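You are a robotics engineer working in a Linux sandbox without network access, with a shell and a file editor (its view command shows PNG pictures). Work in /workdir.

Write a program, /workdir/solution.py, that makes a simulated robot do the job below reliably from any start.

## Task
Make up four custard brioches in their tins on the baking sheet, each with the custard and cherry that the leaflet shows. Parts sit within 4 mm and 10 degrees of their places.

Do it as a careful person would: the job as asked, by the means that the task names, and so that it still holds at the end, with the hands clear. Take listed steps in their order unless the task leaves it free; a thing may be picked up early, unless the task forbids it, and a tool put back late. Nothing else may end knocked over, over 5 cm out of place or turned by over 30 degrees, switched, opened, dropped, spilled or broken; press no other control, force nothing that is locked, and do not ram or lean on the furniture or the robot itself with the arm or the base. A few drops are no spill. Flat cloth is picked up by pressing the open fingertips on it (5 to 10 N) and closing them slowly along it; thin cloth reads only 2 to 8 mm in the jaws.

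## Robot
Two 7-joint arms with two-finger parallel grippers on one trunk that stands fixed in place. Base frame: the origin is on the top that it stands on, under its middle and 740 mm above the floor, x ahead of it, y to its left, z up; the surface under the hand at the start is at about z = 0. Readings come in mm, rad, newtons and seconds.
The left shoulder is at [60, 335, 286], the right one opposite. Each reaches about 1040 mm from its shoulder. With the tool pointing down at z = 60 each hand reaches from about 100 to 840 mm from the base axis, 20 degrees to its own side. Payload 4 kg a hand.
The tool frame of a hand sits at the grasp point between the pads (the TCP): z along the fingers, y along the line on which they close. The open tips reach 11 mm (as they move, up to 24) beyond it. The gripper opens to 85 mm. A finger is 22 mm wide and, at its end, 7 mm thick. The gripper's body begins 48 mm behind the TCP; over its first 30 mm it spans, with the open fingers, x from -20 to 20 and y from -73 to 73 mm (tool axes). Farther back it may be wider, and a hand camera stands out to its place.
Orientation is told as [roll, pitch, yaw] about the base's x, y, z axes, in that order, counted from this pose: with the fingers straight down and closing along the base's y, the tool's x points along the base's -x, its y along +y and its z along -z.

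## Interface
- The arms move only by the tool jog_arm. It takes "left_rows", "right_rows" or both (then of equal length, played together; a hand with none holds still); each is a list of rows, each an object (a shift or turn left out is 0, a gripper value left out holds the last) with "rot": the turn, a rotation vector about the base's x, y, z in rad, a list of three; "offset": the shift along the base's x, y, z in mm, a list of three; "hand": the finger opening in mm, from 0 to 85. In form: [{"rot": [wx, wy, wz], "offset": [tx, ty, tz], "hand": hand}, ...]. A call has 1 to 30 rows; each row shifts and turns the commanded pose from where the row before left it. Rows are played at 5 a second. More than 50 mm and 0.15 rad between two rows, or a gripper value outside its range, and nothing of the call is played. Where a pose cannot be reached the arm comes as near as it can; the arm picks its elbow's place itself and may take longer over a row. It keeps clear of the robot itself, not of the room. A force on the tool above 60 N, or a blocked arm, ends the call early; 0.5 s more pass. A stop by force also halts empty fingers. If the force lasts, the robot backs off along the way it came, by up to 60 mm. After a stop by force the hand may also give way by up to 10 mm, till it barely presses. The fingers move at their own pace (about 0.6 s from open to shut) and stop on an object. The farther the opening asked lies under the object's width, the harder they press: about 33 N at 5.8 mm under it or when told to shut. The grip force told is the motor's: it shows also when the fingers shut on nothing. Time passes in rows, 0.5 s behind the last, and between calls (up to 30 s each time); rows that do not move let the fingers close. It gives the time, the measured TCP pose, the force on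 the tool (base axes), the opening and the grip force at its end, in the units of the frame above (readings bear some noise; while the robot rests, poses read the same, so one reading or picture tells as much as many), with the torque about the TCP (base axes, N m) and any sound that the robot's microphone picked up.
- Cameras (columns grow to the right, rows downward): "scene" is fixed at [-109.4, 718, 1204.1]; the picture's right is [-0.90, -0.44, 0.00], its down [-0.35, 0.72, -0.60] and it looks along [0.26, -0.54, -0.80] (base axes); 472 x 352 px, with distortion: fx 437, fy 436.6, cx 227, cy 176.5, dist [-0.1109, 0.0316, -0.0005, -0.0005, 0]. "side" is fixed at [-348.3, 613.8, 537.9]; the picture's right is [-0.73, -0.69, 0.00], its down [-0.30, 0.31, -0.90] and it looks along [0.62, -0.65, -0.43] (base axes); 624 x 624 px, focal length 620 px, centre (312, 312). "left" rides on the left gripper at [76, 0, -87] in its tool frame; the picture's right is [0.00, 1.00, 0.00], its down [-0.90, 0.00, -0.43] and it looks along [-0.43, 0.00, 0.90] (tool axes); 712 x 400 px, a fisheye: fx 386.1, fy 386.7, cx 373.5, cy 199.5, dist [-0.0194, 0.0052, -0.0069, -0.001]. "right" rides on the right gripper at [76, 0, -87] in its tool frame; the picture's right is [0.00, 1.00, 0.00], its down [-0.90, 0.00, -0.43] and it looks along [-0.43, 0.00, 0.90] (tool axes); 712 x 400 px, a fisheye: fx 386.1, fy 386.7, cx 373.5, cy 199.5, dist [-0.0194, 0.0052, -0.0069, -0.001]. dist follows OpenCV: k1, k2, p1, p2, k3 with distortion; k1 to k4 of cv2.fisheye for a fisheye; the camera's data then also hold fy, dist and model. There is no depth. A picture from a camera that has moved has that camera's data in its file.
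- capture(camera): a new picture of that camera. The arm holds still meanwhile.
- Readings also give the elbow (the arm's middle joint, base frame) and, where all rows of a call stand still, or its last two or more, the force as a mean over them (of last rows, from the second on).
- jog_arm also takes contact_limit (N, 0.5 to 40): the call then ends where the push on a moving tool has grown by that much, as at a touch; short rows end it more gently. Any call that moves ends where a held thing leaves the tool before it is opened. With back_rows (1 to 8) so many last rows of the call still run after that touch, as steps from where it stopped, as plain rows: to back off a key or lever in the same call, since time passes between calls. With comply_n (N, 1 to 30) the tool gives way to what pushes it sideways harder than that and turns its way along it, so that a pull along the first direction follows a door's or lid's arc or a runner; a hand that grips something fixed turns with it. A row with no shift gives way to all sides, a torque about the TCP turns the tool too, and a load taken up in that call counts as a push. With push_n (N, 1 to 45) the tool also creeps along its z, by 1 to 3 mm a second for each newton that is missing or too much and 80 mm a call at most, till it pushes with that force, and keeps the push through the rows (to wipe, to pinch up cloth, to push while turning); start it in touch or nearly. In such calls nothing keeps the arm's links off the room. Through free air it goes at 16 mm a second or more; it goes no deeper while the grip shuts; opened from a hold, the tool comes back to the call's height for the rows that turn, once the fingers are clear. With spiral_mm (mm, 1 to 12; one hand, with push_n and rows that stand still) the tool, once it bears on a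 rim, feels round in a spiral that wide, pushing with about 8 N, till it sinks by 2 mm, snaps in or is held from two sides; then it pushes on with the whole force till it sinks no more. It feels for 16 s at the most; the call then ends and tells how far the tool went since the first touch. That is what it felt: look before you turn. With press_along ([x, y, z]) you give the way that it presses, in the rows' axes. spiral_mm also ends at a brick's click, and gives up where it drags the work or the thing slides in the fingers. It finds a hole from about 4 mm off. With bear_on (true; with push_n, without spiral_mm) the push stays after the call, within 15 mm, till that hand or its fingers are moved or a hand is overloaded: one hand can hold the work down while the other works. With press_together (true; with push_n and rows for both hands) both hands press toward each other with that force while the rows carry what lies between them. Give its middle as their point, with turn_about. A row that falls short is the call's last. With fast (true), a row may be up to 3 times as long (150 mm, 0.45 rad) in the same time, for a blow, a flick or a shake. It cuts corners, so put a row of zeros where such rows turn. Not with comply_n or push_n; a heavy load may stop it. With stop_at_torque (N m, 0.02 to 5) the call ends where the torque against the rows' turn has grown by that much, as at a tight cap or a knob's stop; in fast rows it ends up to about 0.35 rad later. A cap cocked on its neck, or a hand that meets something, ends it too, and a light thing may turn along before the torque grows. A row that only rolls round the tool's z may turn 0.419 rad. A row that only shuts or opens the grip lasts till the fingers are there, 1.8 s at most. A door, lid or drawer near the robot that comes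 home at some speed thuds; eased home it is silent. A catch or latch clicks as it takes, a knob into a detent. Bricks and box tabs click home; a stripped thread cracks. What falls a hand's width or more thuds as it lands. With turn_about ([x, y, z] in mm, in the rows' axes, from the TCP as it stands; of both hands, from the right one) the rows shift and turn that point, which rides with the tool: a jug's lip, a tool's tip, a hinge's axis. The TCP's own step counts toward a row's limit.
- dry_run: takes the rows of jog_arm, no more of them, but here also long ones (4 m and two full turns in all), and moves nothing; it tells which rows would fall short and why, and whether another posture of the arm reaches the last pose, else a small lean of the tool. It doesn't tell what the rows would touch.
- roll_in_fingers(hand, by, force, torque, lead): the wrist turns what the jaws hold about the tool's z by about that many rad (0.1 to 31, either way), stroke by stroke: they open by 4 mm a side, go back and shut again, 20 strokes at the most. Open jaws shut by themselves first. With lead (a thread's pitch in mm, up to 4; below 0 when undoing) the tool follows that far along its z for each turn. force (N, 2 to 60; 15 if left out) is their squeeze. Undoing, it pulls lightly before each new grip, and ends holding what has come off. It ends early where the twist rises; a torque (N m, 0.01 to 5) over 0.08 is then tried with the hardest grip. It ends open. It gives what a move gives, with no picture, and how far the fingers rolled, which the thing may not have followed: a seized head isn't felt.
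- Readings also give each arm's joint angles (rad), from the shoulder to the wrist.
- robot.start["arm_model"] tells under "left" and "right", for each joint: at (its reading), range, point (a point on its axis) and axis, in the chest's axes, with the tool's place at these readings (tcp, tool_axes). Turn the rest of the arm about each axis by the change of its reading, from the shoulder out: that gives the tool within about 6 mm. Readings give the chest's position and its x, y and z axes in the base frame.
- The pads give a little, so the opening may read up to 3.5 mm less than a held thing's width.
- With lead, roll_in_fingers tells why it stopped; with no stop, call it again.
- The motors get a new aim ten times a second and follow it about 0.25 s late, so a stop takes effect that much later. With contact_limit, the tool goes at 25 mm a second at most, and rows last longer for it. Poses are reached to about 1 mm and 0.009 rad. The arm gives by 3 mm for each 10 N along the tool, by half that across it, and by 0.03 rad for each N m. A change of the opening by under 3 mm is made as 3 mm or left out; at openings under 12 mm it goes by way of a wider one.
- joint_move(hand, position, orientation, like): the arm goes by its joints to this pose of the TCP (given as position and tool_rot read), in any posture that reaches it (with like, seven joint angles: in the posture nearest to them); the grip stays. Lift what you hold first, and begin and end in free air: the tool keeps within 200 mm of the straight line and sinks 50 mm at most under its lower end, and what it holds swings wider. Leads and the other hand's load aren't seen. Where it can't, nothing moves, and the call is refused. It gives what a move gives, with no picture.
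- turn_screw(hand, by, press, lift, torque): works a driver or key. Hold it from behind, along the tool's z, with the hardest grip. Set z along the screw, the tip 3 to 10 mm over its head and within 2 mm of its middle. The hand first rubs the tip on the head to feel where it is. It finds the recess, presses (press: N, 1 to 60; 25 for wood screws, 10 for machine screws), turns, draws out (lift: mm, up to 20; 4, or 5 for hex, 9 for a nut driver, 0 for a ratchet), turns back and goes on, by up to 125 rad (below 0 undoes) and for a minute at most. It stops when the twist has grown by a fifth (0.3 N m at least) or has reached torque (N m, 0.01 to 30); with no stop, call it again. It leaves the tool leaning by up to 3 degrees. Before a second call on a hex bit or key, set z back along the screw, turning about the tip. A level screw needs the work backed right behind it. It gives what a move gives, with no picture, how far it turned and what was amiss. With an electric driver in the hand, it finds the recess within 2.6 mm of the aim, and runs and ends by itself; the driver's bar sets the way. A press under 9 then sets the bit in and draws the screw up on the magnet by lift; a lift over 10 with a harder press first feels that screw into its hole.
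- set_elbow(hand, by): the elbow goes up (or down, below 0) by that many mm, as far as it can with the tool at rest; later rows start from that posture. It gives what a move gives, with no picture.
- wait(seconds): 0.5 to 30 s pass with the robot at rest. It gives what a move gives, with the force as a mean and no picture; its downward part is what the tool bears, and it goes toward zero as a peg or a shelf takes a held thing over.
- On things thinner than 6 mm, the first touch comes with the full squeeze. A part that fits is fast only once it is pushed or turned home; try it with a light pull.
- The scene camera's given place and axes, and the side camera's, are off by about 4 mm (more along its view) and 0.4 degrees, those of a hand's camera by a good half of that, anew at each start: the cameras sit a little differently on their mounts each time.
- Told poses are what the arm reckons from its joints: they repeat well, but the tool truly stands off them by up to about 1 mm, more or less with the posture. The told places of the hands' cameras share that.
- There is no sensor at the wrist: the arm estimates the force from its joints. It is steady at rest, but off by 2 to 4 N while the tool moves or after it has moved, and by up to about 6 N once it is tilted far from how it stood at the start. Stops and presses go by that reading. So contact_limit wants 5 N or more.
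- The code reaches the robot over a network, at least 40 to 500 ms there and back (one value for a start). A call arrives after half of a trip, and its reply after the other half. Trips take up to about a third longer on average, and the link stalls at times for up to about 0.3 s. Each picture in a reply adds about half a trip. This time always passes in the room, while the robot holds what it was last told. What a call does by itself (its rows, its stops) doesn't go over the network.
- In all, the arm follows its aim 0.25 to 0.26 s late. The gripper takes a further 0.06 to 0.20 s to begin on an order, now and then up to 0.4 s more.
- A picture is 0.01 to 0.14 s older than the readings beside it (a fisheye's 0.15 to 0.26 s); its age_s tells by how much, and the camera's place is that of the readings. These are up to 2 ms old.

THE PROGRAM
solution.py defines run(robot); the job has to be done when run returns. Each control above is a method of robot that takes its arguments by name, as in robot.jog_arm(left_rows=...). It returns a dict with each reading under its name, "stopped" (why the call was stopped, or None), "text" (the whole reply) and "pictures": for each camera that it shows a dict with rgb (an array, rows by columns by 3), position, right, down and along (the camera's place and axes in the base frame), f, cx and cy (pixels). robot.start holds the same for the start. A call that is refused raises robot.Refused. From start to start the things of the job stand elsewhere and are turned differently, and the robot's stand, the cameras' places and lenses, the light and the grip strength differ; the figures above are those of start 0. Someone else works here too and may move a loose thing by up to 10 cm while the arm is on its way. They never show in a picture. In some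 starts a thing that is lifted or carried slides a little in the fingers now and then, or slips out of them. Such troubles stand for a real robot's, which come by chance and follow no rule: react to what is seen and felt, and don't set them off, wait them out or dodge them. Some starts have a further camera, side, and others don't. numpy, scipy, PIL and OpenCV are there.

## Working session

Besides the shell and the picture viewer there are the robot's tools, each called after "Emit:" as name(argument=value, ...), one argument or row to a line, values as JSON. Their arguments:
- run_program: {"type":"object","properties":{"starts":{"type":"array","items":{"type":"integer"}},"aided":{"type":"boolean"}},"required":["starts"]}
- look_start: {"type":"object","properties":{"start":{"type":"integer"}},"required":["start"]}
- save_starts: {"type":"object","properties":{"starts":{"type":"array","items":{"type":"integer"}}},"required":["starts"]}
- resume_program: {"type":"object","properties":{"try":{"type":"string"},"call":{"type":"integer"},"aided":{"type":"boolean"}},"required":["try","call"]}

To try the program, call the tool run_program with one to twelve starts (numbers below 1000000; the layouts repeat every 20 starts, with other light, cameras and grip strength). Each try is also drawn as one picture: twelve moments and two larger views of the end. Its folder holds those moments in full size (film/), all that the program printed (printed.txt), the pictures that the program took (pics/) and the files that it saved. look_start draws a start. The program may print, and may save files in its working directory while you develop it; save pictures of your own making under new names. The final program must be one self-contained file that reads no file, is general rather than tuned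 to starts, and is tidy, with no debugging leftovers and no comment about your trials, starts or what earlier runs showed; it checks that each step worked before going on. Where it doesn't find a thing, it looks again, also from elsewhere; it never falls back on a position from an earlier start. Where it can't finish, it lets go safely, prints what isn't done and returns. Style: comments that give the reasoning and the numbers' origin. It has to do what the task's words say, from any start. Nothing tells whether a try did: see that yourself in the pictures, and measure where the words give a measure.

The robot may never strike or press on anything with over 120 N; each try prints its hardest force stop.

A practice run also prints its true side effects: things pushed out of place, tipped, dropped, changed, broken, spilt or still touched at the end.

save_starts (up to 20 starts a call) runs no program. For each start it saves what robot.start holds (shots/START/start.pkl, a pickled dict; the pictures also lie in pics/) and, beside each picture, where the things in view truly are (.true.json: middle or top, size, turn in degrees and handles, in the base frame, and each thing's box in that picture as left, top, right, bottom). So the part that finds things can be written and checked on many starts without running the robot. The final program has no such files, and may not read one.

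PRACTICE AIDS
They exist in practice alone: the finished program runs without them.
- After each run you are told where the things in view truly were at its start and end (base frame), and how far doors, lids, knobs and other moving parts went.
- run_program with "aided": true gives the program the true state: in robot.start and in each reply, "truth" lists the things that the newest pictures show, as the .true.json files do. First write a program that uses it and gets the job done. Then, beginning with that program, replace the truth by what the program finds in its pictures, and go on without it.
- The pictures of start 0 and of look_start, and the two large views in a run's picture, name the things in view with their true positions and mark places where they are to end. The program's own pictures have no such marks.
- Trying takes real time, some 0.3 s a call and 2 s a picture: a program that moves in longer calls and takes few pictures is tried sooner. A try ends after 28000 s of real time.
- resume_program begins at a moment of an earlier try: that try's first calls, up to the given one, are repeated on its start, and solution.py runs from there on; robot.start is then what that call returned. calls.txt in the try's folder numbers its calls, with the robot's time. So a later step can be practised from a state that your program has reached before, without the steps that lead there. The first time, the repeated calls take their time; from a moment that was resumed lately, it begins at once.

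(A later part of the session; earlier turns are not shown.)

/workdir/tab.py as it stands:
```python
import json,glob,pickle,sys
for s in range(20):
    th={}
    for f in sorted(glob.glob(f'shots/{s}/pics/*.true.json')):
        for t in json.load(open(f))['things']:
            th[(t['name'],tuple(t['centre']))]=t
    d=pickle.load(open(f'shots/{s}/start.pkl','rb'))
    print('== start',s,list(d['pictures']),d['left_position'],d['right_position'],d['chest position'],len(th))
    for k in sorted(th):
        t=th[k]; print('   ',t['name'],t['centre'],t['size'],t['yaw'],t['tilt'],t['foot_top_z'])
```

```bash
cd /workdir; python3 tab.py > tab.txt; grep -E '==|sheet' tab.txt | cut -c1-120; echo; grep -vE ' 0 \[12.0' tab.txt | cut -c1-110 | grep -v '^==.*zzz' | awk '{ if ($1=="==") print $1,$2,$3; else print }'
```

```text
== start 0 ['scene', 'right', 'left', 'side'] [443.2, 122.1, 326.3] [458.5, -292.4, 325.4] [0.0, -0.0, 285.7] 16
    ringed baking sheet [345.0, -100.0, 19.0] [220.0, 220.0, 13.0] -90.0 0 [12.0, 25.0]
== start 1 ['scene', 'right', 'left', 'side'] [445.0, 114.6, 282.5] [498.1, -380.5, 250.5] [-0.1, -0.1, 285.7] 16
    ringed baking sheet [331.0, -94.0, 19.0] [220.0, 220.0, 13.0] -91.0 0 [12.0, 25.0]
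== start 2 ['scene', 'right', 'left', 'side'] [539.7, 64.0, 345.5] [441.3, -401.2, 251.3] [0.1, -0.1, 285.6] 16
    ringed baking sheet [345.0, -100.0, 19.0] [220.0, 220.0, 13.0] -90.0 0 [12.0, 25.0]
== start 3 ['scene', 'right', 'left', 'side'] [388.8, 245.2, 296.0] [443.4, -121.2, 315.5] [-0.1, -0.0, 285.7] 16
    ringed baking sheet [345.0, 100.0, 19.0] [220.0, 220.0, 13.0] -90.0 0 [12.0, 25.0]
== start 4 ['scene', 'right', 'left', 'side'] [439.5, 132.9, 310.5] [404.0, -221.6, 286.6] [0.1, 0.0, 285.9] 16
    ringed baking sheet [314.0, -69.0, 19.0] [220.0, 220.0, 13.0] -89.0 0 [12.0, 25.0]
== start 5 ['scene', 'right', 'left', 'side'] [363.7, 96.3, 354.3] [472.6, -269.1, 307.7] [0.0, 0.0, 285.7] 16
    ringed baking sheet [329.0, -25.0, 19.0] [220.0, 220.0, 13.0] -90.0 0 [12.0, 25.0]
== start 6 ['scene', 'right', 'left', 'side'] [543.6, 4.1, 281.6] [482.5, -520.9, 290.4] [-0.1, 0.2, 285.9] 16
    ringed baking sheet [345.0, -200.0, 19.0] [220.0, 220.0, 13.0] -90.0 0 [12.0, 25.0]
== start 7 ['scene', 'right', 'left', 'side'] [459.3, -22.1, 358.9] [391.7, -558.7, 299.7] [-0.2, -0.0, 285.7] 16
    ringed baking sheet [345.0, -200.0, 19.0] [220.0, 220.0, 13.0] -90.0 0 [12.0, 25.0]
== start 8 ['scene', 'right', 'left', 'side'] [541.8, -27.6, 283.9] [411.8, -473.0, 285.3] [-0.0, -0.1, 285.8] 16
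    ringed baking sheet [338.0, -151.0, 19.0] [220.0, 220.0, 13.0] -90.0 0 [12.0, 25.0]
== start 9 ['scene', 'right', 'left', 'side'] [432.5, 157.5, 329.4] [490.2, -234.8, 259.7] [-0.2, -0.2, 285.8] 16
    ringed baking sheet [345.0, -50.0, 19.0] [220.0, 220.0, 13.0] -90.0 0 [12.0, 25.0]
== start 10 ['scene', 'right', 'left', 'side'] [460.0, -2.8, 359.7] [464.9, -607.2, 250.2] [0.0, 0.0, 285.7] 16
    ringed baking sheet [345.0, -150.0, 19.0] [220.0, 220.0, 13.0] -90.0 0 [12.0, 25.0]
== start 11 ['scene', 'right', 'left', 'side'] [542.3, -36.7, 326.7] [382.1, -520.9, 313.9] [0.0, 0.0, 285.9] 16
    ringed baking sheet [345.0, -150.0, 19.0] [220.0, 220.0, 13.0] -90.0 0 [12.0, 25.0]
== start 12 ['scene', 'right', 'left', 'side'] [436.3, 144.9, 298.5] [457.0, -294.1, 355.3] [-0.1, 0.1, 285.8] 16
    ringed baking sheet [331.0, -68.0, 19.0] [220.0, 220.0, 13.0] -90.0 0 [12.0, 25.0]
== start 13 ['scene', 'right', 'left', 'side'] [539.6, 65.4, 334.9] [406.3, -361.6, 336.6] [0.0, -0.0, 285.9] 16
    ringed baking sheet [345.0, -100.0, 19.0] [220.0, 220.0, 13.0] -90.0 0 [12.0, 25.0]
== start 14 ['scene', 'right', 'left', 'side'] [380.3, 259.2, 355.4] [364.2, -95.0, 343.4] [0.1, 0.1, 285.8] 16
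    ringed baking sheet [345.0, 0.0, 19.0] [220.0, 220.0, 13.0] -90.0 0 [12.0, 25.0]
== start 15 ['scene', 'right', 'left', 'side'] [486.6, 242.1, 326.5] [360.3, -107.6, 352.8] [-0.1, 0.0, 285.7] 16
    ringed baking sheet [339.0, 3.0, 19.0] [220.0, 220.0, 13.0] -91.0 0 [12.0, 25.0]
== start 16 ['scene', 'right', 'left', 'side'] [432.3, 155.7, 300.7] [453.8, -299.4, 330.0] [0.0, -0.1, 285.8] 16
    ringed baking sheet [321.0, 8.0, 19.0] [220.0, 220.0, 13.0] -91.0 0 [12.0, 25.0]
== start 17 ['scene', 'right', 'left', 'side'] [460.0, -13.3, 359.2] [506.7, -550.8, 285.9] [-0.1, 0.0, 285.9] 16
    ringed baking sheet [335.0, -140.0, 19.0] [220.0, 220.0, 13.0] -89.0 0 [12.0, 25.0]
== start 18 ['scene', 'right', 'left', 'side'] [457.5, 293.1, 346.4] [443.2, -124.2, 299.5] [-0.1, -0.1, 285.9] 16
    ringed baking sheet [295.0, 50.0, 19.0] [220.0, 220.0, 13.0] -90.0 0 [12.0, 25.0]
== start 19 ['scene', 'right', 'left', 'side'] [445.9, 112.2, 285.1] [447.6, -308.4, 285.0] [-0.1, -0.1, 285.8] 16
    ringed baking sheet [319.0, -132.0, 19.0] [220.0, 220.0, 13.0] -92.0 0 [12.0, 25.0]

== start 0
    silver fluted tin [165.0, 40.0, 19.0] [58.0, 58.0, 25.0] -173.0 26 [-7.0, 44.0]
== start 1
    black fluted tin [522.0, 236.0, 20.0] [58.0, 58.0, 25.0] -38.0 65 [-17.0, 58.0]
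    set chocolate custard [287.0, -584.0, 13.0] [26.0, 26.0, 22.0] -175.0 90 [-3.0, 29.0]
== start 2
    hollowed dough ball [366.0, 386.0, 22.0] [49.0, 49.0, 40.0] 118.0 62 [-14.0, 58.0]
    silver fluted tin [167.0, -39.0, 19.0] [58.0, 58.0, 25.0] 109.0 28 [-10.0, 48.0]
== start 3
    silver fluted tin [167.0, 114.0, 19.0] [58.0, 58.0, 25.0] -17.0 29 [-9.0, 47.0]
== start 4
    set chocolate custard [288.0, -562.0, 13.0] [26.0, 26.0, 22.0] -167.0 90 [-1.0, 27.0]
    silver fluted tin [484.0, 199.0, 20.0] [58.0, 58.0, 25.0] 85.0 33 [-9.0, 48.0]
== start 5
    set vanilla custard [241.0, -498.0, 11.0] [26.0, 26.0, 22.0] 176.0 0 [0.0, 22.0]
== start 6
    black fluted tin [402.0, 280.0, 20.0] [58.0, 58.0, 25.0] -9.0 65 [-17.0, 58.0]
    set chocolate custard [163.0, -326.0, 13.0] [26.0, 26.0, 22.0] -90.0 90 [-3.0, 29.0]
== start 7
    black fluted tin [168.0, -164.0, 19.0] [58.0, 58.0, 25.0] -18.0 32 [-10.0, 49.0]
    set chocolate custard [165.0, -431.0, 11.0] [26.0, 26.0, 22.0] -12.0 0 [0.0, 22.0]
== start 8
    black fluted tin [154.0, -19.0, 21.0] [58.0, 58.0, 25.0] -37.0 64 [-16.0, 58.0]
    hollowed dough ball [339.0, -636.0, 22.0] [49.0, 49.0, 40.0] -176.0 62 [-14.0, 57.0]
== start 9
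    black fluted tin [163.0, 102.0, 18.0] [58.0, 58.0, 25.0] -166.0 24 [-7.0, 44.0]
    set chocolate custard [410.0, -523.0, 11.0] [26.0, 26.0, 22.0] -6.0 0 [0.0, 22.0]
    silver fluted tin [281.0, 424.0, 19.0] [58.0, 58.0, 25.0] -97.0 27 [-7.0, 44.0]
== start 10
== start 11
    black fluted tin [164.0, 4.0, 18.0] [58.0, 58.0, 25.0] 93.0 24 [-5.0, 42.0]
    hollowed dough ball [158.0, -344.0, 22.0] [49.0, 49.0, 40.0] 117.0 61 [-18.0, 62.0]
    silver fluted tin [159.0, -150.0, 20.0] [58.0, 58.0, 25.0] 71.0 65 [-22.0, 63.0]
    silver fluted tin [364.0, 324.0, 19.0] [58.0, 58.0, 25.0] 90.0 27 [-6.0, 43.0]
== start 12
    set vanilla custard [369.0, -545.0, 11.0] [26.0, 26.0, 22.0] -3.0 0 [0.0, 22.0]
== start 13
    hollowed dough ball [150.0, -289.0, 22.0] [49.0, 49.0, 40.0] -146.0 62 [-14.0, 57.0]
    hollowed dough ball [406.0, -591.0, 22.0] [49.0, 49.0, 40.0] -58.0 64 [-14.0, 57.0]
    hollowed dough ball [447.0, 391.0, 22.0] [49.0, 49.0, 40.0] 4.0 62 [-14.0, 57.0]
    set chocolate custard [165.0, -367.0, 13.0] [26.0, 26.0, 22.0] 96.0 90 [-3.0, 29.0]
== start 14
    hollowed dough ball [158.0, -227.0, 22.0] [49.0, 49.0, 40.0] 36.0 62 [-14.0, 57.0]
    set chocolate custard [149.0, 24.0, 13.0] [26.0, 26.0, 22.0] -90.0 90 [-3.0, 29.0]
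== start 15
    hollowed dough ball [259.0, -486.0, 22.0] [49.0, 49.0, 40.0] 55.0 63 [-14.0, 57.0]
    hollowed dough ball [528.0, 311.0, 21.0] [49.0, 49.0, 40.0] -99.0 65 [-15.0, 56.0]
    silver fluted tin [392.0, 478.0, 19.0] [58.0, 58.0, 25.0] 118.0 26 [-9.0, 47.0]
== start 16
    hollowed dough ball [511.0, 329.0, 21.0] [49.0, 49.0, 40.0] -149.0 65 [-15.0, 56.0]
    set chocolate custard [384.0, -501.0, 11.0] [26.0, 26.0, 22.0] -66.0 180 [0.0, 22.0]
== start 17
    black fluted tin [515.0, 193.0, 20.0] [58.0, 58.0, 25.0] 149.0 65 [-17.0, 58.0]
== start 18
    set chocolate custard [116.0, -198.0, 11.0] [26.0, 26.0, 22.0] -176.0 0 [0.0, 22.0]
    set chocolate custard [351.0, -441.0, 13.0] [26.0, 26.0, 22.0] -3.0 90 [-3.0, 29.0]
    set vanilla custard [116.0, -15.0, 11.0] [26.0, 26.0, 22.0] 29.0 0 [0.0, 22.0]
    silver fluted tin [480.0, 369.0, 21.0] [58.0, 58.0, 25.0] -89.0 64 [-17.0, 58.0]
== start 19
    black fluted tin [519.0, 231.0, 20.0] [58.0, 58.0, 25.0] 34.0 65 [-17.0, 58.0]
```

View /workdir/m0.png

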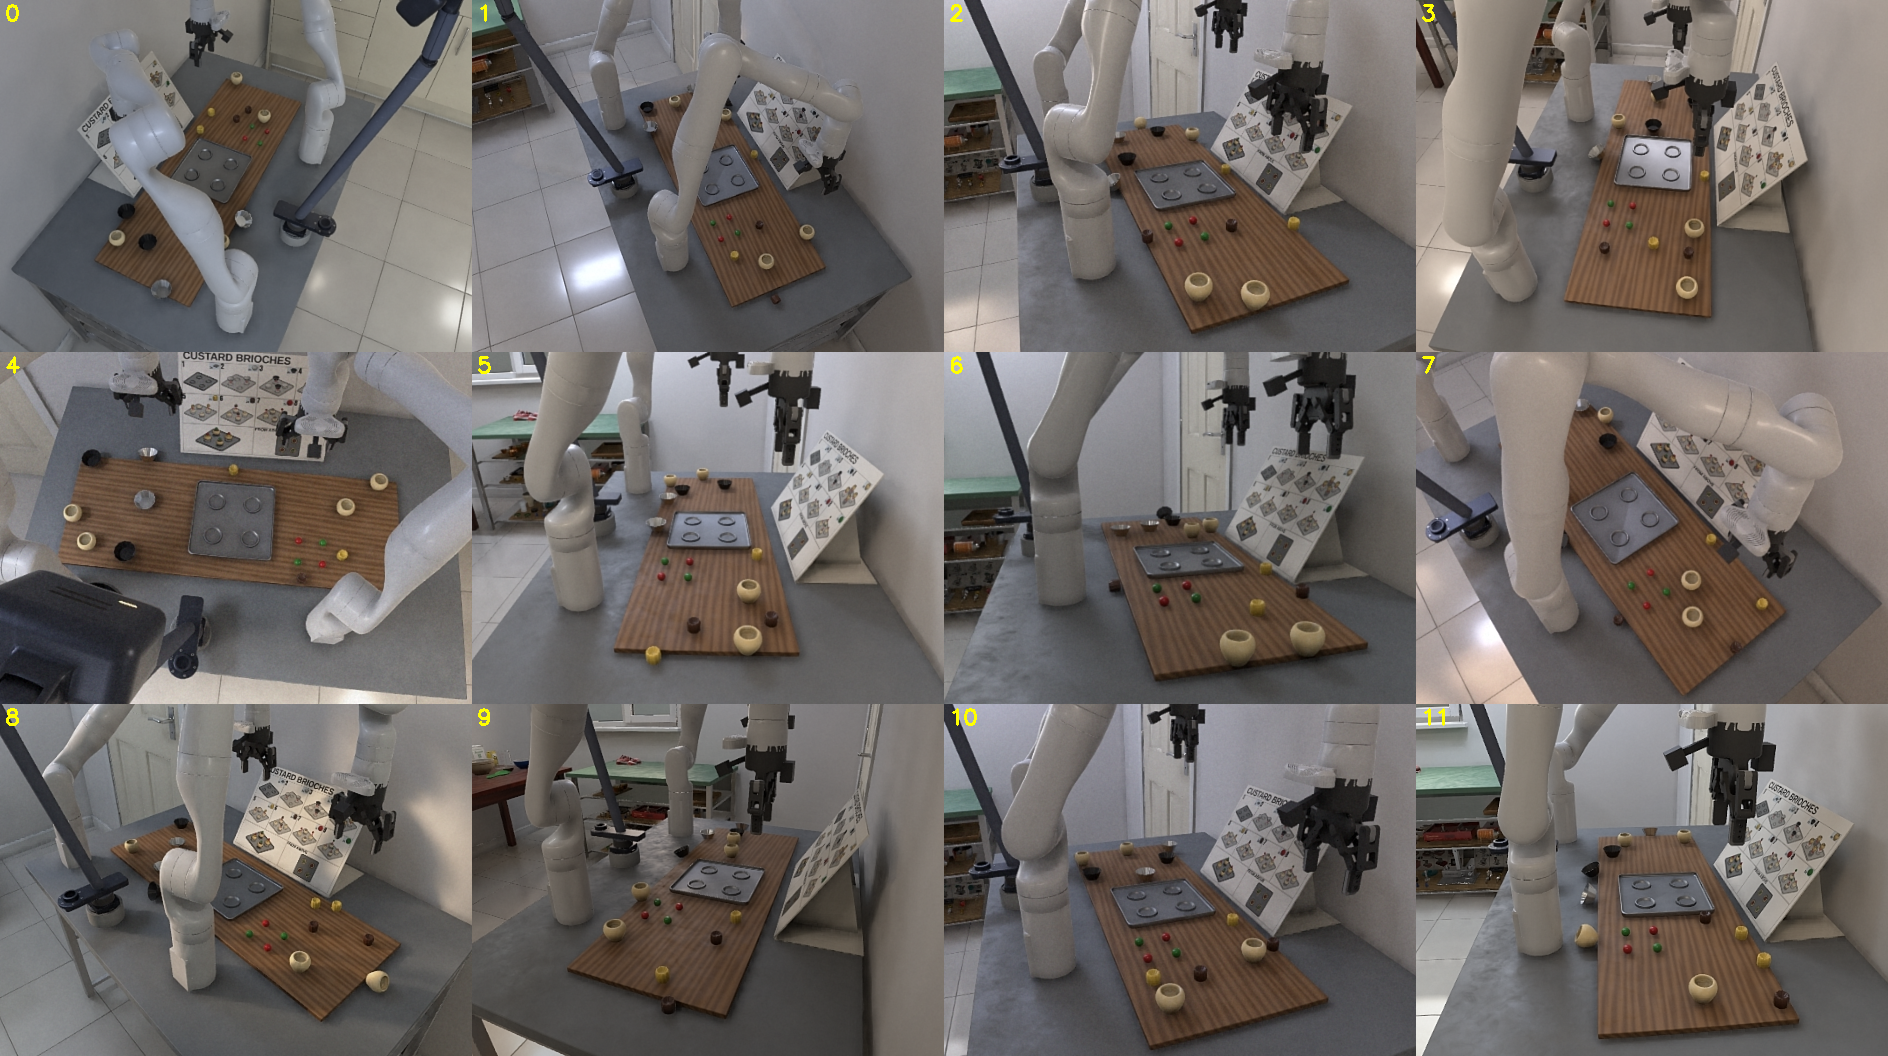

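```bash
cd /workdir; python3 -c "
import pickle,cv2,numpy as np
ims=[]
for s in range(20):
    d=pickle.load(open(f'shots/{s}/start.pkl','rb'))
    im=d['pictures']['right']['rgb'][::-1,::-1].copy()
    cv2.putText(im,str(s),(5,20),0,0.7,(255,255,0),2)
    ims.append(im)
for k in range(2):
  m=np.vstack([np.hstack(ims[k*9+r*3:k*9+r*3+3]) for r in range(3)])
  cv2.imwrite(f'm{k}.png',m[...,::-1])
"
```

```text
(no output)
```

View /workdir/m0.png

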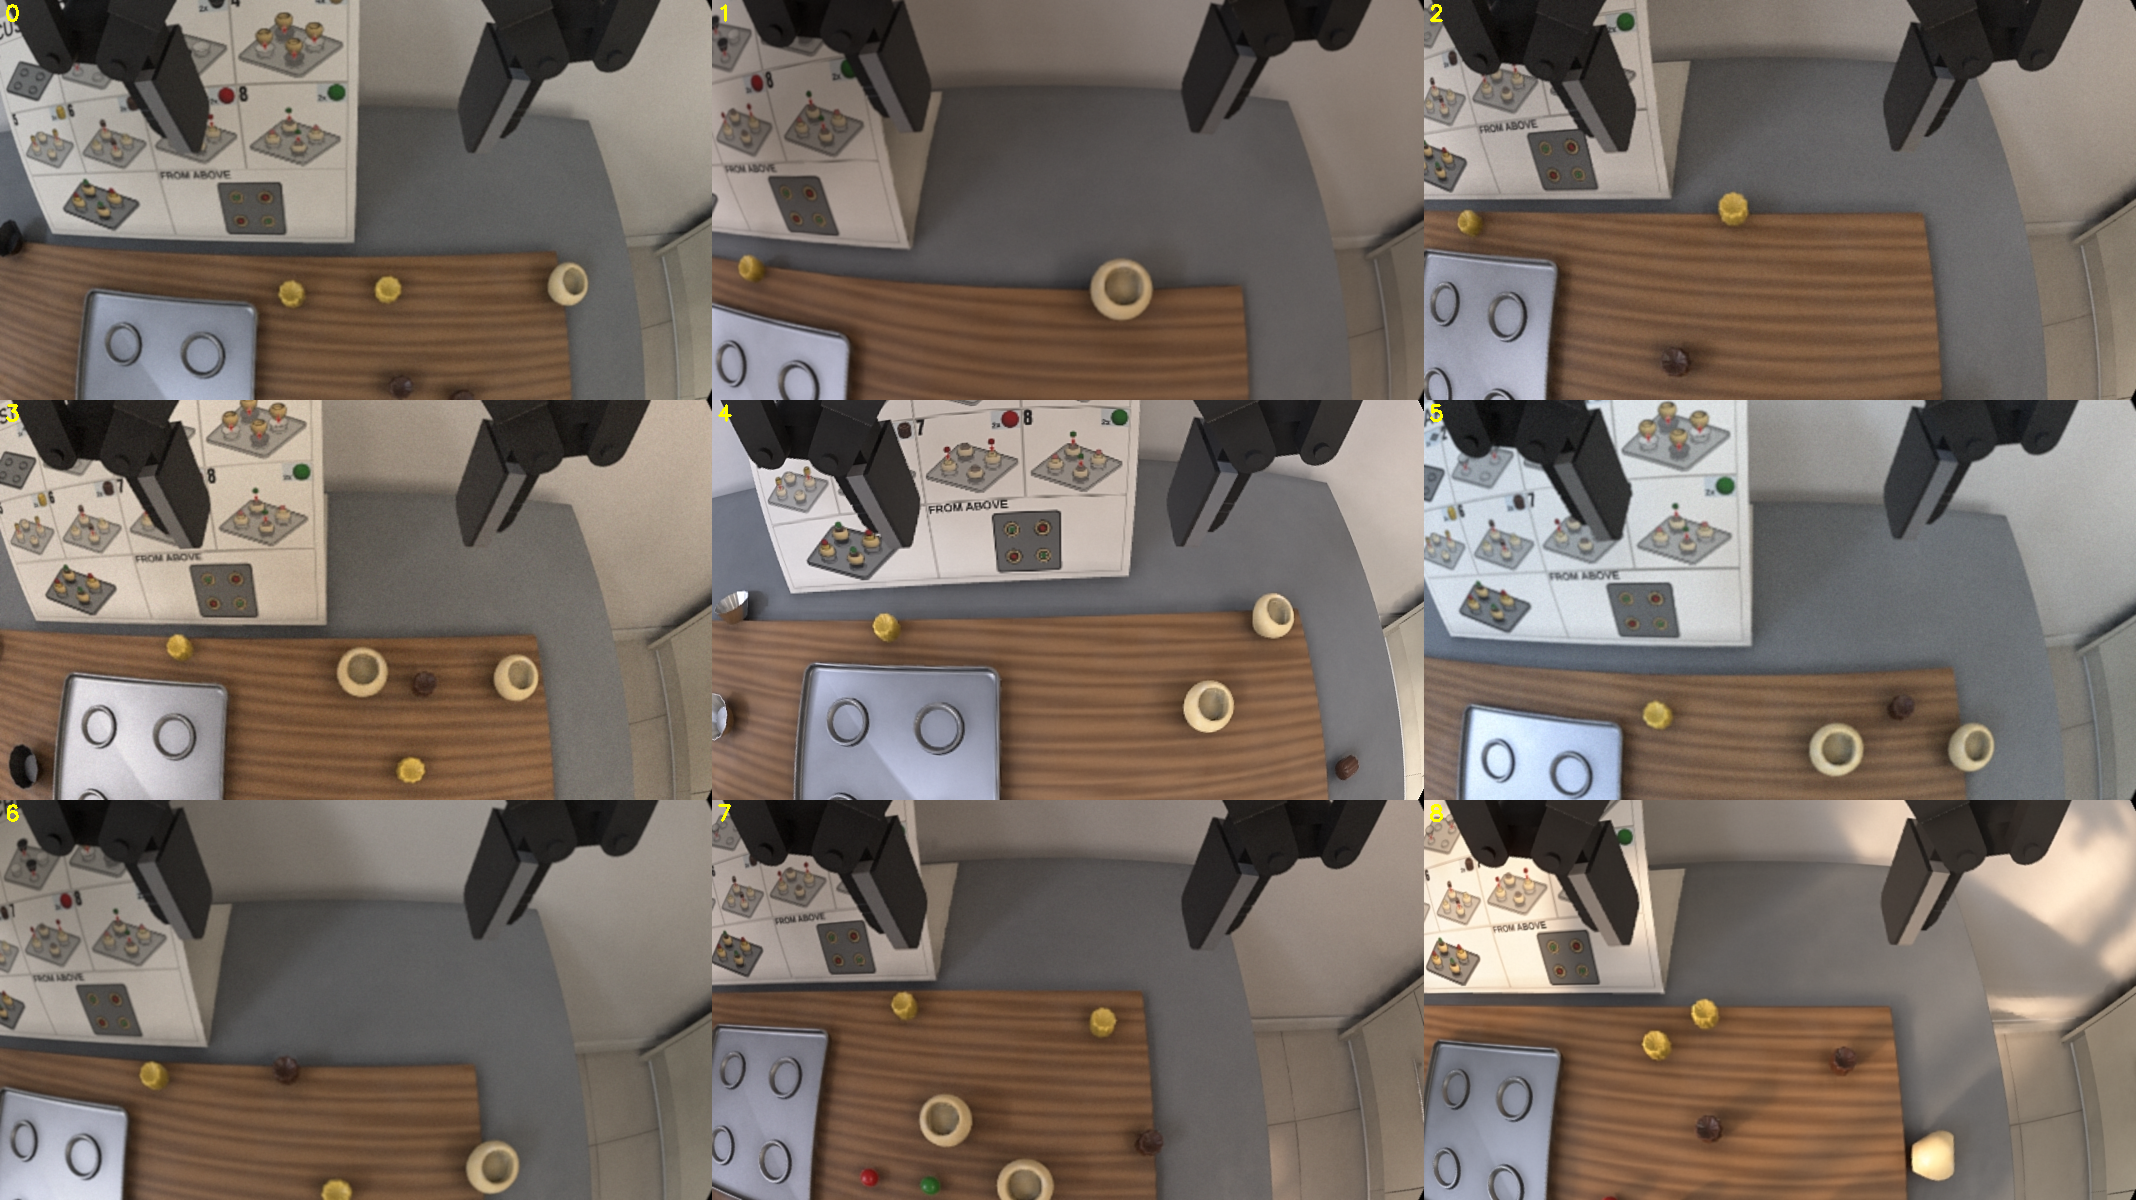

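Emit:
look_start(
  start=4,
)

```text
time_s: 0.0
left_position: [439.5, 132.9, 310.5]
left_tool_rot: [0.002, 0.0, -0.004]
left_wrist_force: [0.0, 0.0, 0.0]
left_wrist_torque: [0.0, 0.0, 0.0]
left_grip_width: 85.2
left_grip_force: 0.0
left_joint angles: [0.113, 0.339, -0.517, 1.484, 0.171, 1.365, 2.506]
left_elbow: [196.0, 321.0, 684.0]
right_position: [404.0, -221.6, 286.6]
right_tool_rot: [-0.002, -0.003, 0.002]
right_wrist_force: [0.0, 0.0, 0.0]
right_wrist_torque: [0.0, 0.0, 0.0]
right_grip_width: 85.2
right_grip_force: 0.1
right_joint angles: [-0.607, 0.375, -1.234, 1.737, 0.372, 1.293, 2.435]
right_elbow: [177.0, -423.1, 679.9]
chest position: [0.1, 0.0, 285.9]
chest axes: [[1.0, 0.0004, 0.0], [-0.0004, 1.0, 0.0], [0.0, 0.0, 1.0]]
pictures: runs/002_start4/pics/000_scene.png, runs/002_start4/pics/000_right.png, runs/002_start4/pics/000_left.png, runs/002_start4/pics/000_side.png
```

View /workdir/runs/002_start4/pics/000_scene.png

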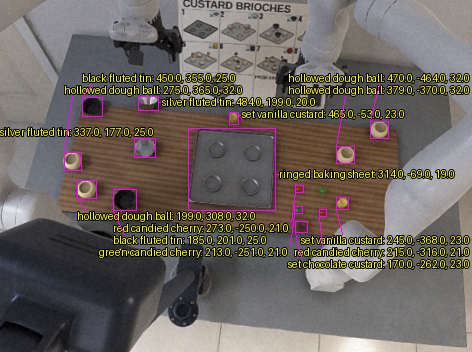

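```bash
cd /workdir; cat > solution.py <<'E'
import numpy as np, pickle
from scipy.spatial.transform import Rotation as Rot
R0=np.diag([-1.,1,-1])
def run(robot):
    st=robot.start
    print([ (t['name'],t['centre']) for t in st['truth']] if isinstance(st['truth'],list) else st['truth'])
    S={'r':st}
    def pose(h):
        r=S['r']; return np.array(r[h+'_position']), Rot.from_euler('xyz',r[h+'_tool_rot']).as_matrix()@R0
    def go(h,p,rpy,hand=None):
        p0,Ra=pose(h); Rb=Rot.from_euler('xyz',rpy).as_matrix()@R0
        w=Rot.from_matrix(Rb@Ra.T).as_rotvec(); d=np.array(p)-p0
        n=int(max(1,np.ceil(np.linalg.norm(d)/45),np.ceil(np.linalg.norm(w)/0.14)))
        rows=[{'rot':list(w/n),'offset':list(d/n)} for _ in range(n)]
        if hand is not None: rows[0]['hand']=hand
        S['r']=robot.jog_arm(**{h+'_rows':rows})
        r=S['r']
        print(h,p,rpy,'->',r[h+'_position'],r[h+'_tool_rot'],r['stopped'],r['time_s'],list(r.get('pictures',{})))
        return r
    r=go('right',[480,-170,230],[0,-0.35,0]); print(r['text']); print(list(r))
    r=robot.capture(camera='right'); print(r['text']); print(list(r))
    go('left',[400,250,330],[0,0,0])
    go('right',[480,-70,230],[0,-0.35,0]); robot.capture(camera='right')
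    go('right',[520,-70,300],[0,-0.45,0]); robot.capture(camera='right')
    go('right',[520,10,300],[0,-0.45,0]); robot.capture(camera='right')
    go('right',[520,-150,300],[0,-0.45,0]); robot.capture(camera='right')
    go('right',[500,-150,150],[0,-0.45,0]); robot.capture(camera='right')
    go('right',[500,0,150],[0,-0.45,0]); robot.capture(camera='right')
    go('right',[314,-69,150],[0,0,0]); robot.capture(camera='right')
    go('right',[379,-370,150],[0,0,0]); robot.capture(camera='right')
    go('right',[379,-370,80],[0,0,0]); robot.capture(camera='right')
    go('right',[245,-368,80],[0,0,0]); robot.capture(camera='right')
    go('right',[245,-368,50],[0,0,0]); robot.capture(camera='right')
    go('right',[288,-562,80],[0,0,0]); robot.capture(camera='right')
    go('right',[288,-562,40],[0,0,0]); robot.capture(camera='right')
    go('left',[337,177,80],[0,0,0]); robot.capture(camera='left')
    go('left',[484,199,80],[0,0,0]); robot.capture(camera='left')
    go('left',[450,355,80],[0,0,0]); r=robot.capture(camera='left')
    print(r['truth'])
E
```

```text
(no output)
```

Emit:
run_program(
  starts=[4],
  aided=true,
)

```text
start 4: the program ran to its end; ended at 33 s after 35 calls; force stops 0; side effects: none; picture: runs/003_start4/film.png
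truly, at the start (base frame, mm): ringed baking sheet middle [314.0, -69.0, 19.0], turned -89.0 degrees; silver fluted tin middle [337.0, 177.0, 25.0], turned -165.0 degrees; hollowed dough ball middle [199.0, 308.0, 32.0], turned 55.0 degrees; set vanilla custard middle [465.0, -53.0, 23.0], turned -153.0 degrees; red candied cherry middle [273.0, -250.0, 21.0], turned -89.0 degrees; silver fluted tin middle [484.0, 199.0, 20.0], turned 85.0 degrees; hollowed dough ball middle [275.0, 365.0, 32.0], turned -74.0 degrees; set vanilla custard middle [245.0, -368.0, 23.0], turned -24.0 degrees; red candied cherry middle [215.0, -316.0, 21.0], turned -89.0 degrees; black fluted tin middle [185.0, 201.0, 25.0], turned -108.0 degrees; hollowed dough ball middle [379.0, -370.0, 32.0], turned 89.0 degrees; set chocolate custard middle [288.0, -562.0, 13.0], turned -167.0 degrees; green candied cherry middle [213.0, -251.0, 21.0], turned -89.0 degrees; black fluted tin middle [450.0, 355.0, 25.0], turned 65.0 degrees; hollowed dough ball middle [470.0, -464.0, 32.0], turned 39.0 degrees; set chocolate custard middle [170.0, -262.0, 23.0], turned 125.0 degrees
truly, at the end (base frame, mm): ringed baking sheet middle [314.0, -69.0, 19.0], turned -89.0 degrees; silver fluted tin middle [337.0, 177.0, 25.0], turned -165.0 degrees; hollowed dough ball middle [199.0, 308.0, 32.0], turned 55.0 degrees; set vanilla custard middle [465.0, -53.0, 23.0], turned -153.0 degrees; red candied cherry middle [273.0, -250.0, 21.0], turned -89.0 degrees; silver fluted tin middle [484.0, 199.0, 20.0], turned 85.0 degrees; hollowed dough ball middle [275.0, 365.0, 32.0], turned -74.0 degrees; set vanilla custard middle [245.0, -368.0, 23.0], turned -24.0 degrees; red candied cherry middle [215.0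, -316.0, 21.0], turned -89.0 degrees; black fluted tin middle [185.0, 201.0, 25.0], turned -108.0 degrees; hollowed dough ball middle [379.0, -370.0, 32.0], turned 89.0 degrees; set chocolate custard middle [288.0, -562.0, 13.0], turned -167.0 degrees; green candied cherry middle [213.0, -251.0, 21.0], turned -89.0 degrees; black fluted tin middle [450.0, 355.0, 25.0], turned 65.0 degrees; hollowed dough ball middle [470.0, -464.0, 32.0], turned 39.0 degrees; set chocolate custard middle [170.0, -262.0, 23.0], turned 125.0 degrees
0, 0, 0] -> [485.0, 200.4, 79.8] [-0.004, 0.0, 0.005] None 30.8 []
left [450, 355, 80] [0, 0, 0] -> [449.6, 354.0, 80.6] [-0.002, -0.002, -0.003] None 32.7 []
[{'name': 'ringed baking sheet', 'centre': [314.0, -69.0, 19.0], 'size': [220.0, 220.0, 13.0], 'yaw': -89.0, 'tilt': 0, 'foot_top_z': [12.0, 25.0]}, {'name': 'silver fluted tin', 'centre': [337.0, 177.0, 25.0], 'size': [58.0, 58.0, 25.0], 'yaw': -165.0, 'tilt': 0, 'foot_top_z': [12.0, 37.0]}, {'name': 'hollowed dough ball', 'centre': [199.0, 308.0, 32.0], 'size': [49.0, 49.0, 40.0], 'yaw': 55.0, 'tilt': 0, 'foot_top_z': [12.0, 52.0]}, {'name': 'set vanilla custard', 'centre': [465.0, -53.0, 23.0], 'size': [26.0, 26.0, 22.0], 'yaw': -153.0, 'tilt': 0, 'foot_top_z': [12.0, 34.0]}, {'name': 'red candied cherry', 'centre': [273.0, -250.0, 21.0], 'size': [19.0, 19.0, 17.0], 'yaw': -89.0, 'tilt': 0, 'foot_top_z': [12.0, 29.0]}, {'name': 'silver fluted tin', 'centre': [484.0, 199.0, 20.0], 'size': [58.0, 58.0, 25.0], 'yaw': 85.0, 'tilt': 33, 'foot_top_z': [-9.0, 48.0]}, {'name': 'hollowed dough ball', 'centre': [275.0, 365.0, 32.0], 'size': [49.0, 49.0, 40.0], 'yaw': -74.0, 'tilt': 0, 'foot_top_z': [12.0, 52.0]}, {'name': 'set vanilla custard', 'centre': [245.0, -368.0, 23.0], 'size': [26.0, 26.0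, 22.0], 'yaw': -24.0, 'tilt': 0, 'foot_top_z': [12.0, 34.0]}, {'name': 'red candied cherry', 'centre': [215.0, -316.0, 21.0], 'size': [19.0, 19.0, 17.0], 'yaw': -89.0, 'tilt': 0, 'foot_top_z': [12.0, 29.0]}, {'name': 'black fluted tin', 'centre': [185.0, 201.0, 25.0], 'size': [58.0, 58.0, 25.0], 'yaw': -108.0, 'tilt': 0, 'foot_top_z': [12.0, 37.0]}, {'name': 'hollowed dough ball', 'centre': [379.0, -370.0, 32.0], 'size': [49.0, 49.0, 40.0], 'yaw': 89.0, 'tilt': 0, 'foot_top_z': [12.0, 52.0]}, {'name': 'set chocolate custard', 'centre': [288.0, -562.0, 13.0], 'size': [26.0, 26.0, 22.0], 'yaw': -167.0, 'tilt': 90, 'foot_top_z': [-1.0, 27.0]}, {'name': 'green candied cherry', 'centre': [213.0, -251.0, 21.0], 'size': [19.0, 19.0, 17.0], 'yaw': -89.0, 'tilt': 0, 'foot_top_z': [12.0, 29.0]}, {'name': 'black fluted tin', 'centre': [450.0, 355.0, 25.0], 'size': [58.0, 58.0, 25.0], 'yaw': 65.0, 'tilt': 0, 'foot_top_z': [12.0, 37.0]}, {'name': 'hollowed dough ball', 'centre': [470.0, -464.0, 32.0], 'size': [49.0, 49.0, 40.0], 'yaw': 39.0, 'tilt': 0, 'foot_top_z': [12.0, 52.0]}, {'name': 'set chocolate custard', 'centre': [170.0, -262.0, 23.0], 'size': [26.0, 26.0, 22.0], 'yaw': 125.0, 'tilt': 0, 'foot_top_z': [12.0, 34.0]}]
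```

```bash
cd /workdir; ls runs/003_start4 runs/003_start4/pics; cut -c1-250 runs/003_start4/printed.txt | head -70; head -20 runs/003_start4/calls.txt | cut -c1-200
```

```text
runs/003_start4:
calls.txt
film
film.png
pics
printed.txt
solution.py

runs/003_start4/pics:
000_left.json
000_left.png
000_right.json
000_right.png
000_scene.json
000_scene.png
000_side.json
000_side.png
002_right.json
002_right.png
005_right.json
005_right.png
008_right.json
008_right.png
010_right.json
010_right.png
012_right.json
012_right.png
015_right.json
015_right.png
017_right.json
017_right.png
019_right.json
019_right.png
022_right.json
022_right.png
024_right.json
024_right.png
026_right.json
026_right.png
028_right.json
028_right.png
031_right.json
031_right.png
033_right.json
033_right.png
036_left.json
036_left.png
038_left.json
038_left.png
040_left.json
040_left.png
[('ringed baking sheet', [314.0, -69.0, 19.0]), ('silver fluted tin', [337.0, 177.0, 25.0]), ('hollowed dough ball', [199.0, 308.0, 32.0]), ('set vanilla custard', [465.0, -53.0, 23.0]), ('red candied cherry', [273.0, -250.0, 21.0]), ('silver fluted 
right [480, -170, 230] [0, -0.35, 0] -> [479.7, -170.4, 229.8] [-0.007, -0.342, -0.001] None 1.3 []
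time_s: 1.3
left_position: [439.5, 132.9, 310.6]
left_tool_rot: [0.002, 0.0, -0.004]
left_wrist_force: [0.1, 0.0, -0.1]
left_wrist_torque: [0.01, 0.01, 0.0]
left_grip_width: 85.2
left_grip_force: 0.1
left_joint angles: [0.112, 0.337, -0.517, 1.485, 0.171, 1.365, 2.506]
left_elbow: [196.0, 321.0, 684.0]
right_position: [479.7, -170.4, 229.8]
right_tool_rot: [-0.007, -0.342, -0.001]
right_wrist_force: [0.2, 0.0, 0.9]
right_wrist_torque: [0.0, 0.07, -0.1]
right_grip_width: 85.2
right_grip_force: 0.1
right_joint angles: [-0.293, 0.393, -1.012, 1.913, 0.738, 0.862, 2.049]
right_elbow: [207.0, -383.0, 676.8]
right joints allow a turn about the tool's z of: [6.283, -1.396]
chest position: [0.1, 0.0, 285.9]
chest axes: [[1.0, 0.0, 0.0], [0.0, 1.0, 0.0], [0.0, 0.0, 1.0]]
['stopped', 'text', 'time_s', 'left_position', 'left_tool_rot', 'left_wrist_force', 'left_wrist_torque', 'left_grip_width', 'left_grip_force', 'left_joint angles', 'left_elbow', 'right_position', 'right_tool_rot', 'right_wrist_force', 'right_wrist_to
taken
['stopped', 'text', 'taken', 'truth', 'pictures']
left [400, 250, 330] [0, 0, 0] -> [399.9, 250.1, 330.0] [0.002, 0.0, -0.004] None 2.9 []
right [480, -70, 230] [0, -0.35, 0] -> [480.0, -69.3, 229.7] [0.0, -0.353, -0.004] None 4.4 []
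right [520, -70, 300] [0, -0.45, 0] -> [519.6, -70.5, 300.5] [0.0, -0.452, 0.007] None 5.7 []
right [520, 10, 300] [0, -0.45, 0] -> [520.6, 9.9, 299.8] [0.002, -0.451, 0.0] None 7.2 []
right [520, -150, 300] [0, -0.45, 0] -> [519.1, -150.9, 300.6] [0.003, -0.452, 0.002] None 9.0 []
right [500, -150, 150] [0, -0.45, 0] -> [499.7, -149.6, 149.0] [0.001, -0.447, 0.0] None 10.9 []
right [500, 0, 150] [0, -0.45, 0] -> [500.9, 0.8, 149.1] [-0.008, -0.447, -0.002] None 12.7 []
right [314, -69, 150] [0, 0, 0] -> [313.4, -69.8, 151.4] [0.002, -0.011, 0.0] None 14.6 []
right [379, -370, 150] [0, 0, 0] -> [380.1, -369.9, 149.3] [-0.004, 0.003, 0.0] None 17.7 []
right [379, -370, 80] [0, 0, 0] -> [378.1, -369.2, 80.3] [0.007, 0.005, 0.0] None 19.1 []
right [245, -368, 80] [0, 0, 0] -> [268.6, -369.4, 79.6] [-0.004, 0.001, 0.002] None 21.4 []
right [245, -368, 50] [0, 0, 0] -> [268.2, -369.4, 78.8] [-0.005, 0.001, 0.0] None 22.6 []
right [288, -562, 80] [0, 0, 0] -> [287.6, -561.9, 79.7] [0.003, 0.004, 0.0] None 24.7 []
right [288, -562, 40] [0, 0, 0] -> [287.9, -561.9, 40.0] [0.003, -0.005, 0.001] None 26.7 []
left [337, 177, 80] [0, 0, 0] -> [336.1, 177.0, 80.5] [-0.002, -0.002, 0.003] None 28.9 []
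left [484, 199, 80] [0, 0, 0] -> [485.0, 200.4, 79.8] [-0.004, 0.0, 0.005] None 30.8 []
left [450, 355, 80] [0, 0, 0] -> [449.6, 354.0, 80.6] [-0.002, -0.002, -0.003] None 32.7 []
[{'name': 'ringed baking sheet', 'centre': [314.0, -69.0, 19.0], 'size': [220.0, 220.0, 13.0], 'yaw': -89.0, 'tilt': 0, 'foot_top_z': [12.0, 25.0]}, {'name': 'silver fluted tin', 'centre': [337.0, 177.0, 25.0], 'size': [58.0, 58.0, 25.0], 'yaw': -165
1 1.3 s jog_arm
2 1.4 s capture
3 2.9 s jog_arm
4 4.4 s jog_arm
5 4.5 s capture
6 5.7 s jog_arm
7 5.9 s capture
8 7.2 s jog_arm
9 7.4 s capture
10 9.0 s jog_arm
11 9.2 s capture
12 10.9 s jog_arm
13 11.1 s capture
14 12.7 s jog_arm
15 12.9 s capture
16 14.6 s jog_arm
17 14.8 s capture
18 17.7 s jog_arm
19 17.9 s capture
20 19.1 s jog_arm
```

```bash
cd /workdir; cat > mos.py <<'E'
import sys,cv2,numpy as np,os
def mosaic(files,cols,out,scale=1.0,flip=True):
    ims=[]
    for f in files:
        im=cv2.imread(f)
        if flip and ('left' in f or 'right' in f): im=im[::-1,::-1].copy()
        im=cv2.resize(im,None,fx=scale,fy=scale,interpolation=cv2.INTER_CUBIC if scale>1 else cv2.INTER_AREA)
        cv2.putText(im,os.path.basename(f)[:-4],(5,im.shape[0]-8),0,0.5,(0,255,255),1)
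        ims.append(im)
    H=max(i.shape[0] for i in ims);W=max(i.shape[1] for i in ims)
    ims=[cv2.copyMakeBorder(i,0,H-i.shape[0],0,W-i.shape[1],0) for i in ims]
    while len(ims)%cols: ims.append(np.zeros_like(ims[0]))
    cv2.imwrite(out,np.vstack([np.hstack(ims[r:r+cols]) for r in range(0,len(ims),cols)]))
if __name__=='__main__':
    mosaic(sys.argv[4:],int(sys.argv[2]),sys.argv[1],float(sys.argv[3]))
E
P=runs/003_start4/pics; python3 mos.py m0.png 2 1.4 $P/008_right.png $P/010_right.png $P/012_right.png $P/015_right.png $P/017_right.png $P/019_right.png;  python3 mos.py m1.png 3 1 $P/02[2468]_right.png $P/03*.png $P/04*.png
```

```text
(no output)
```

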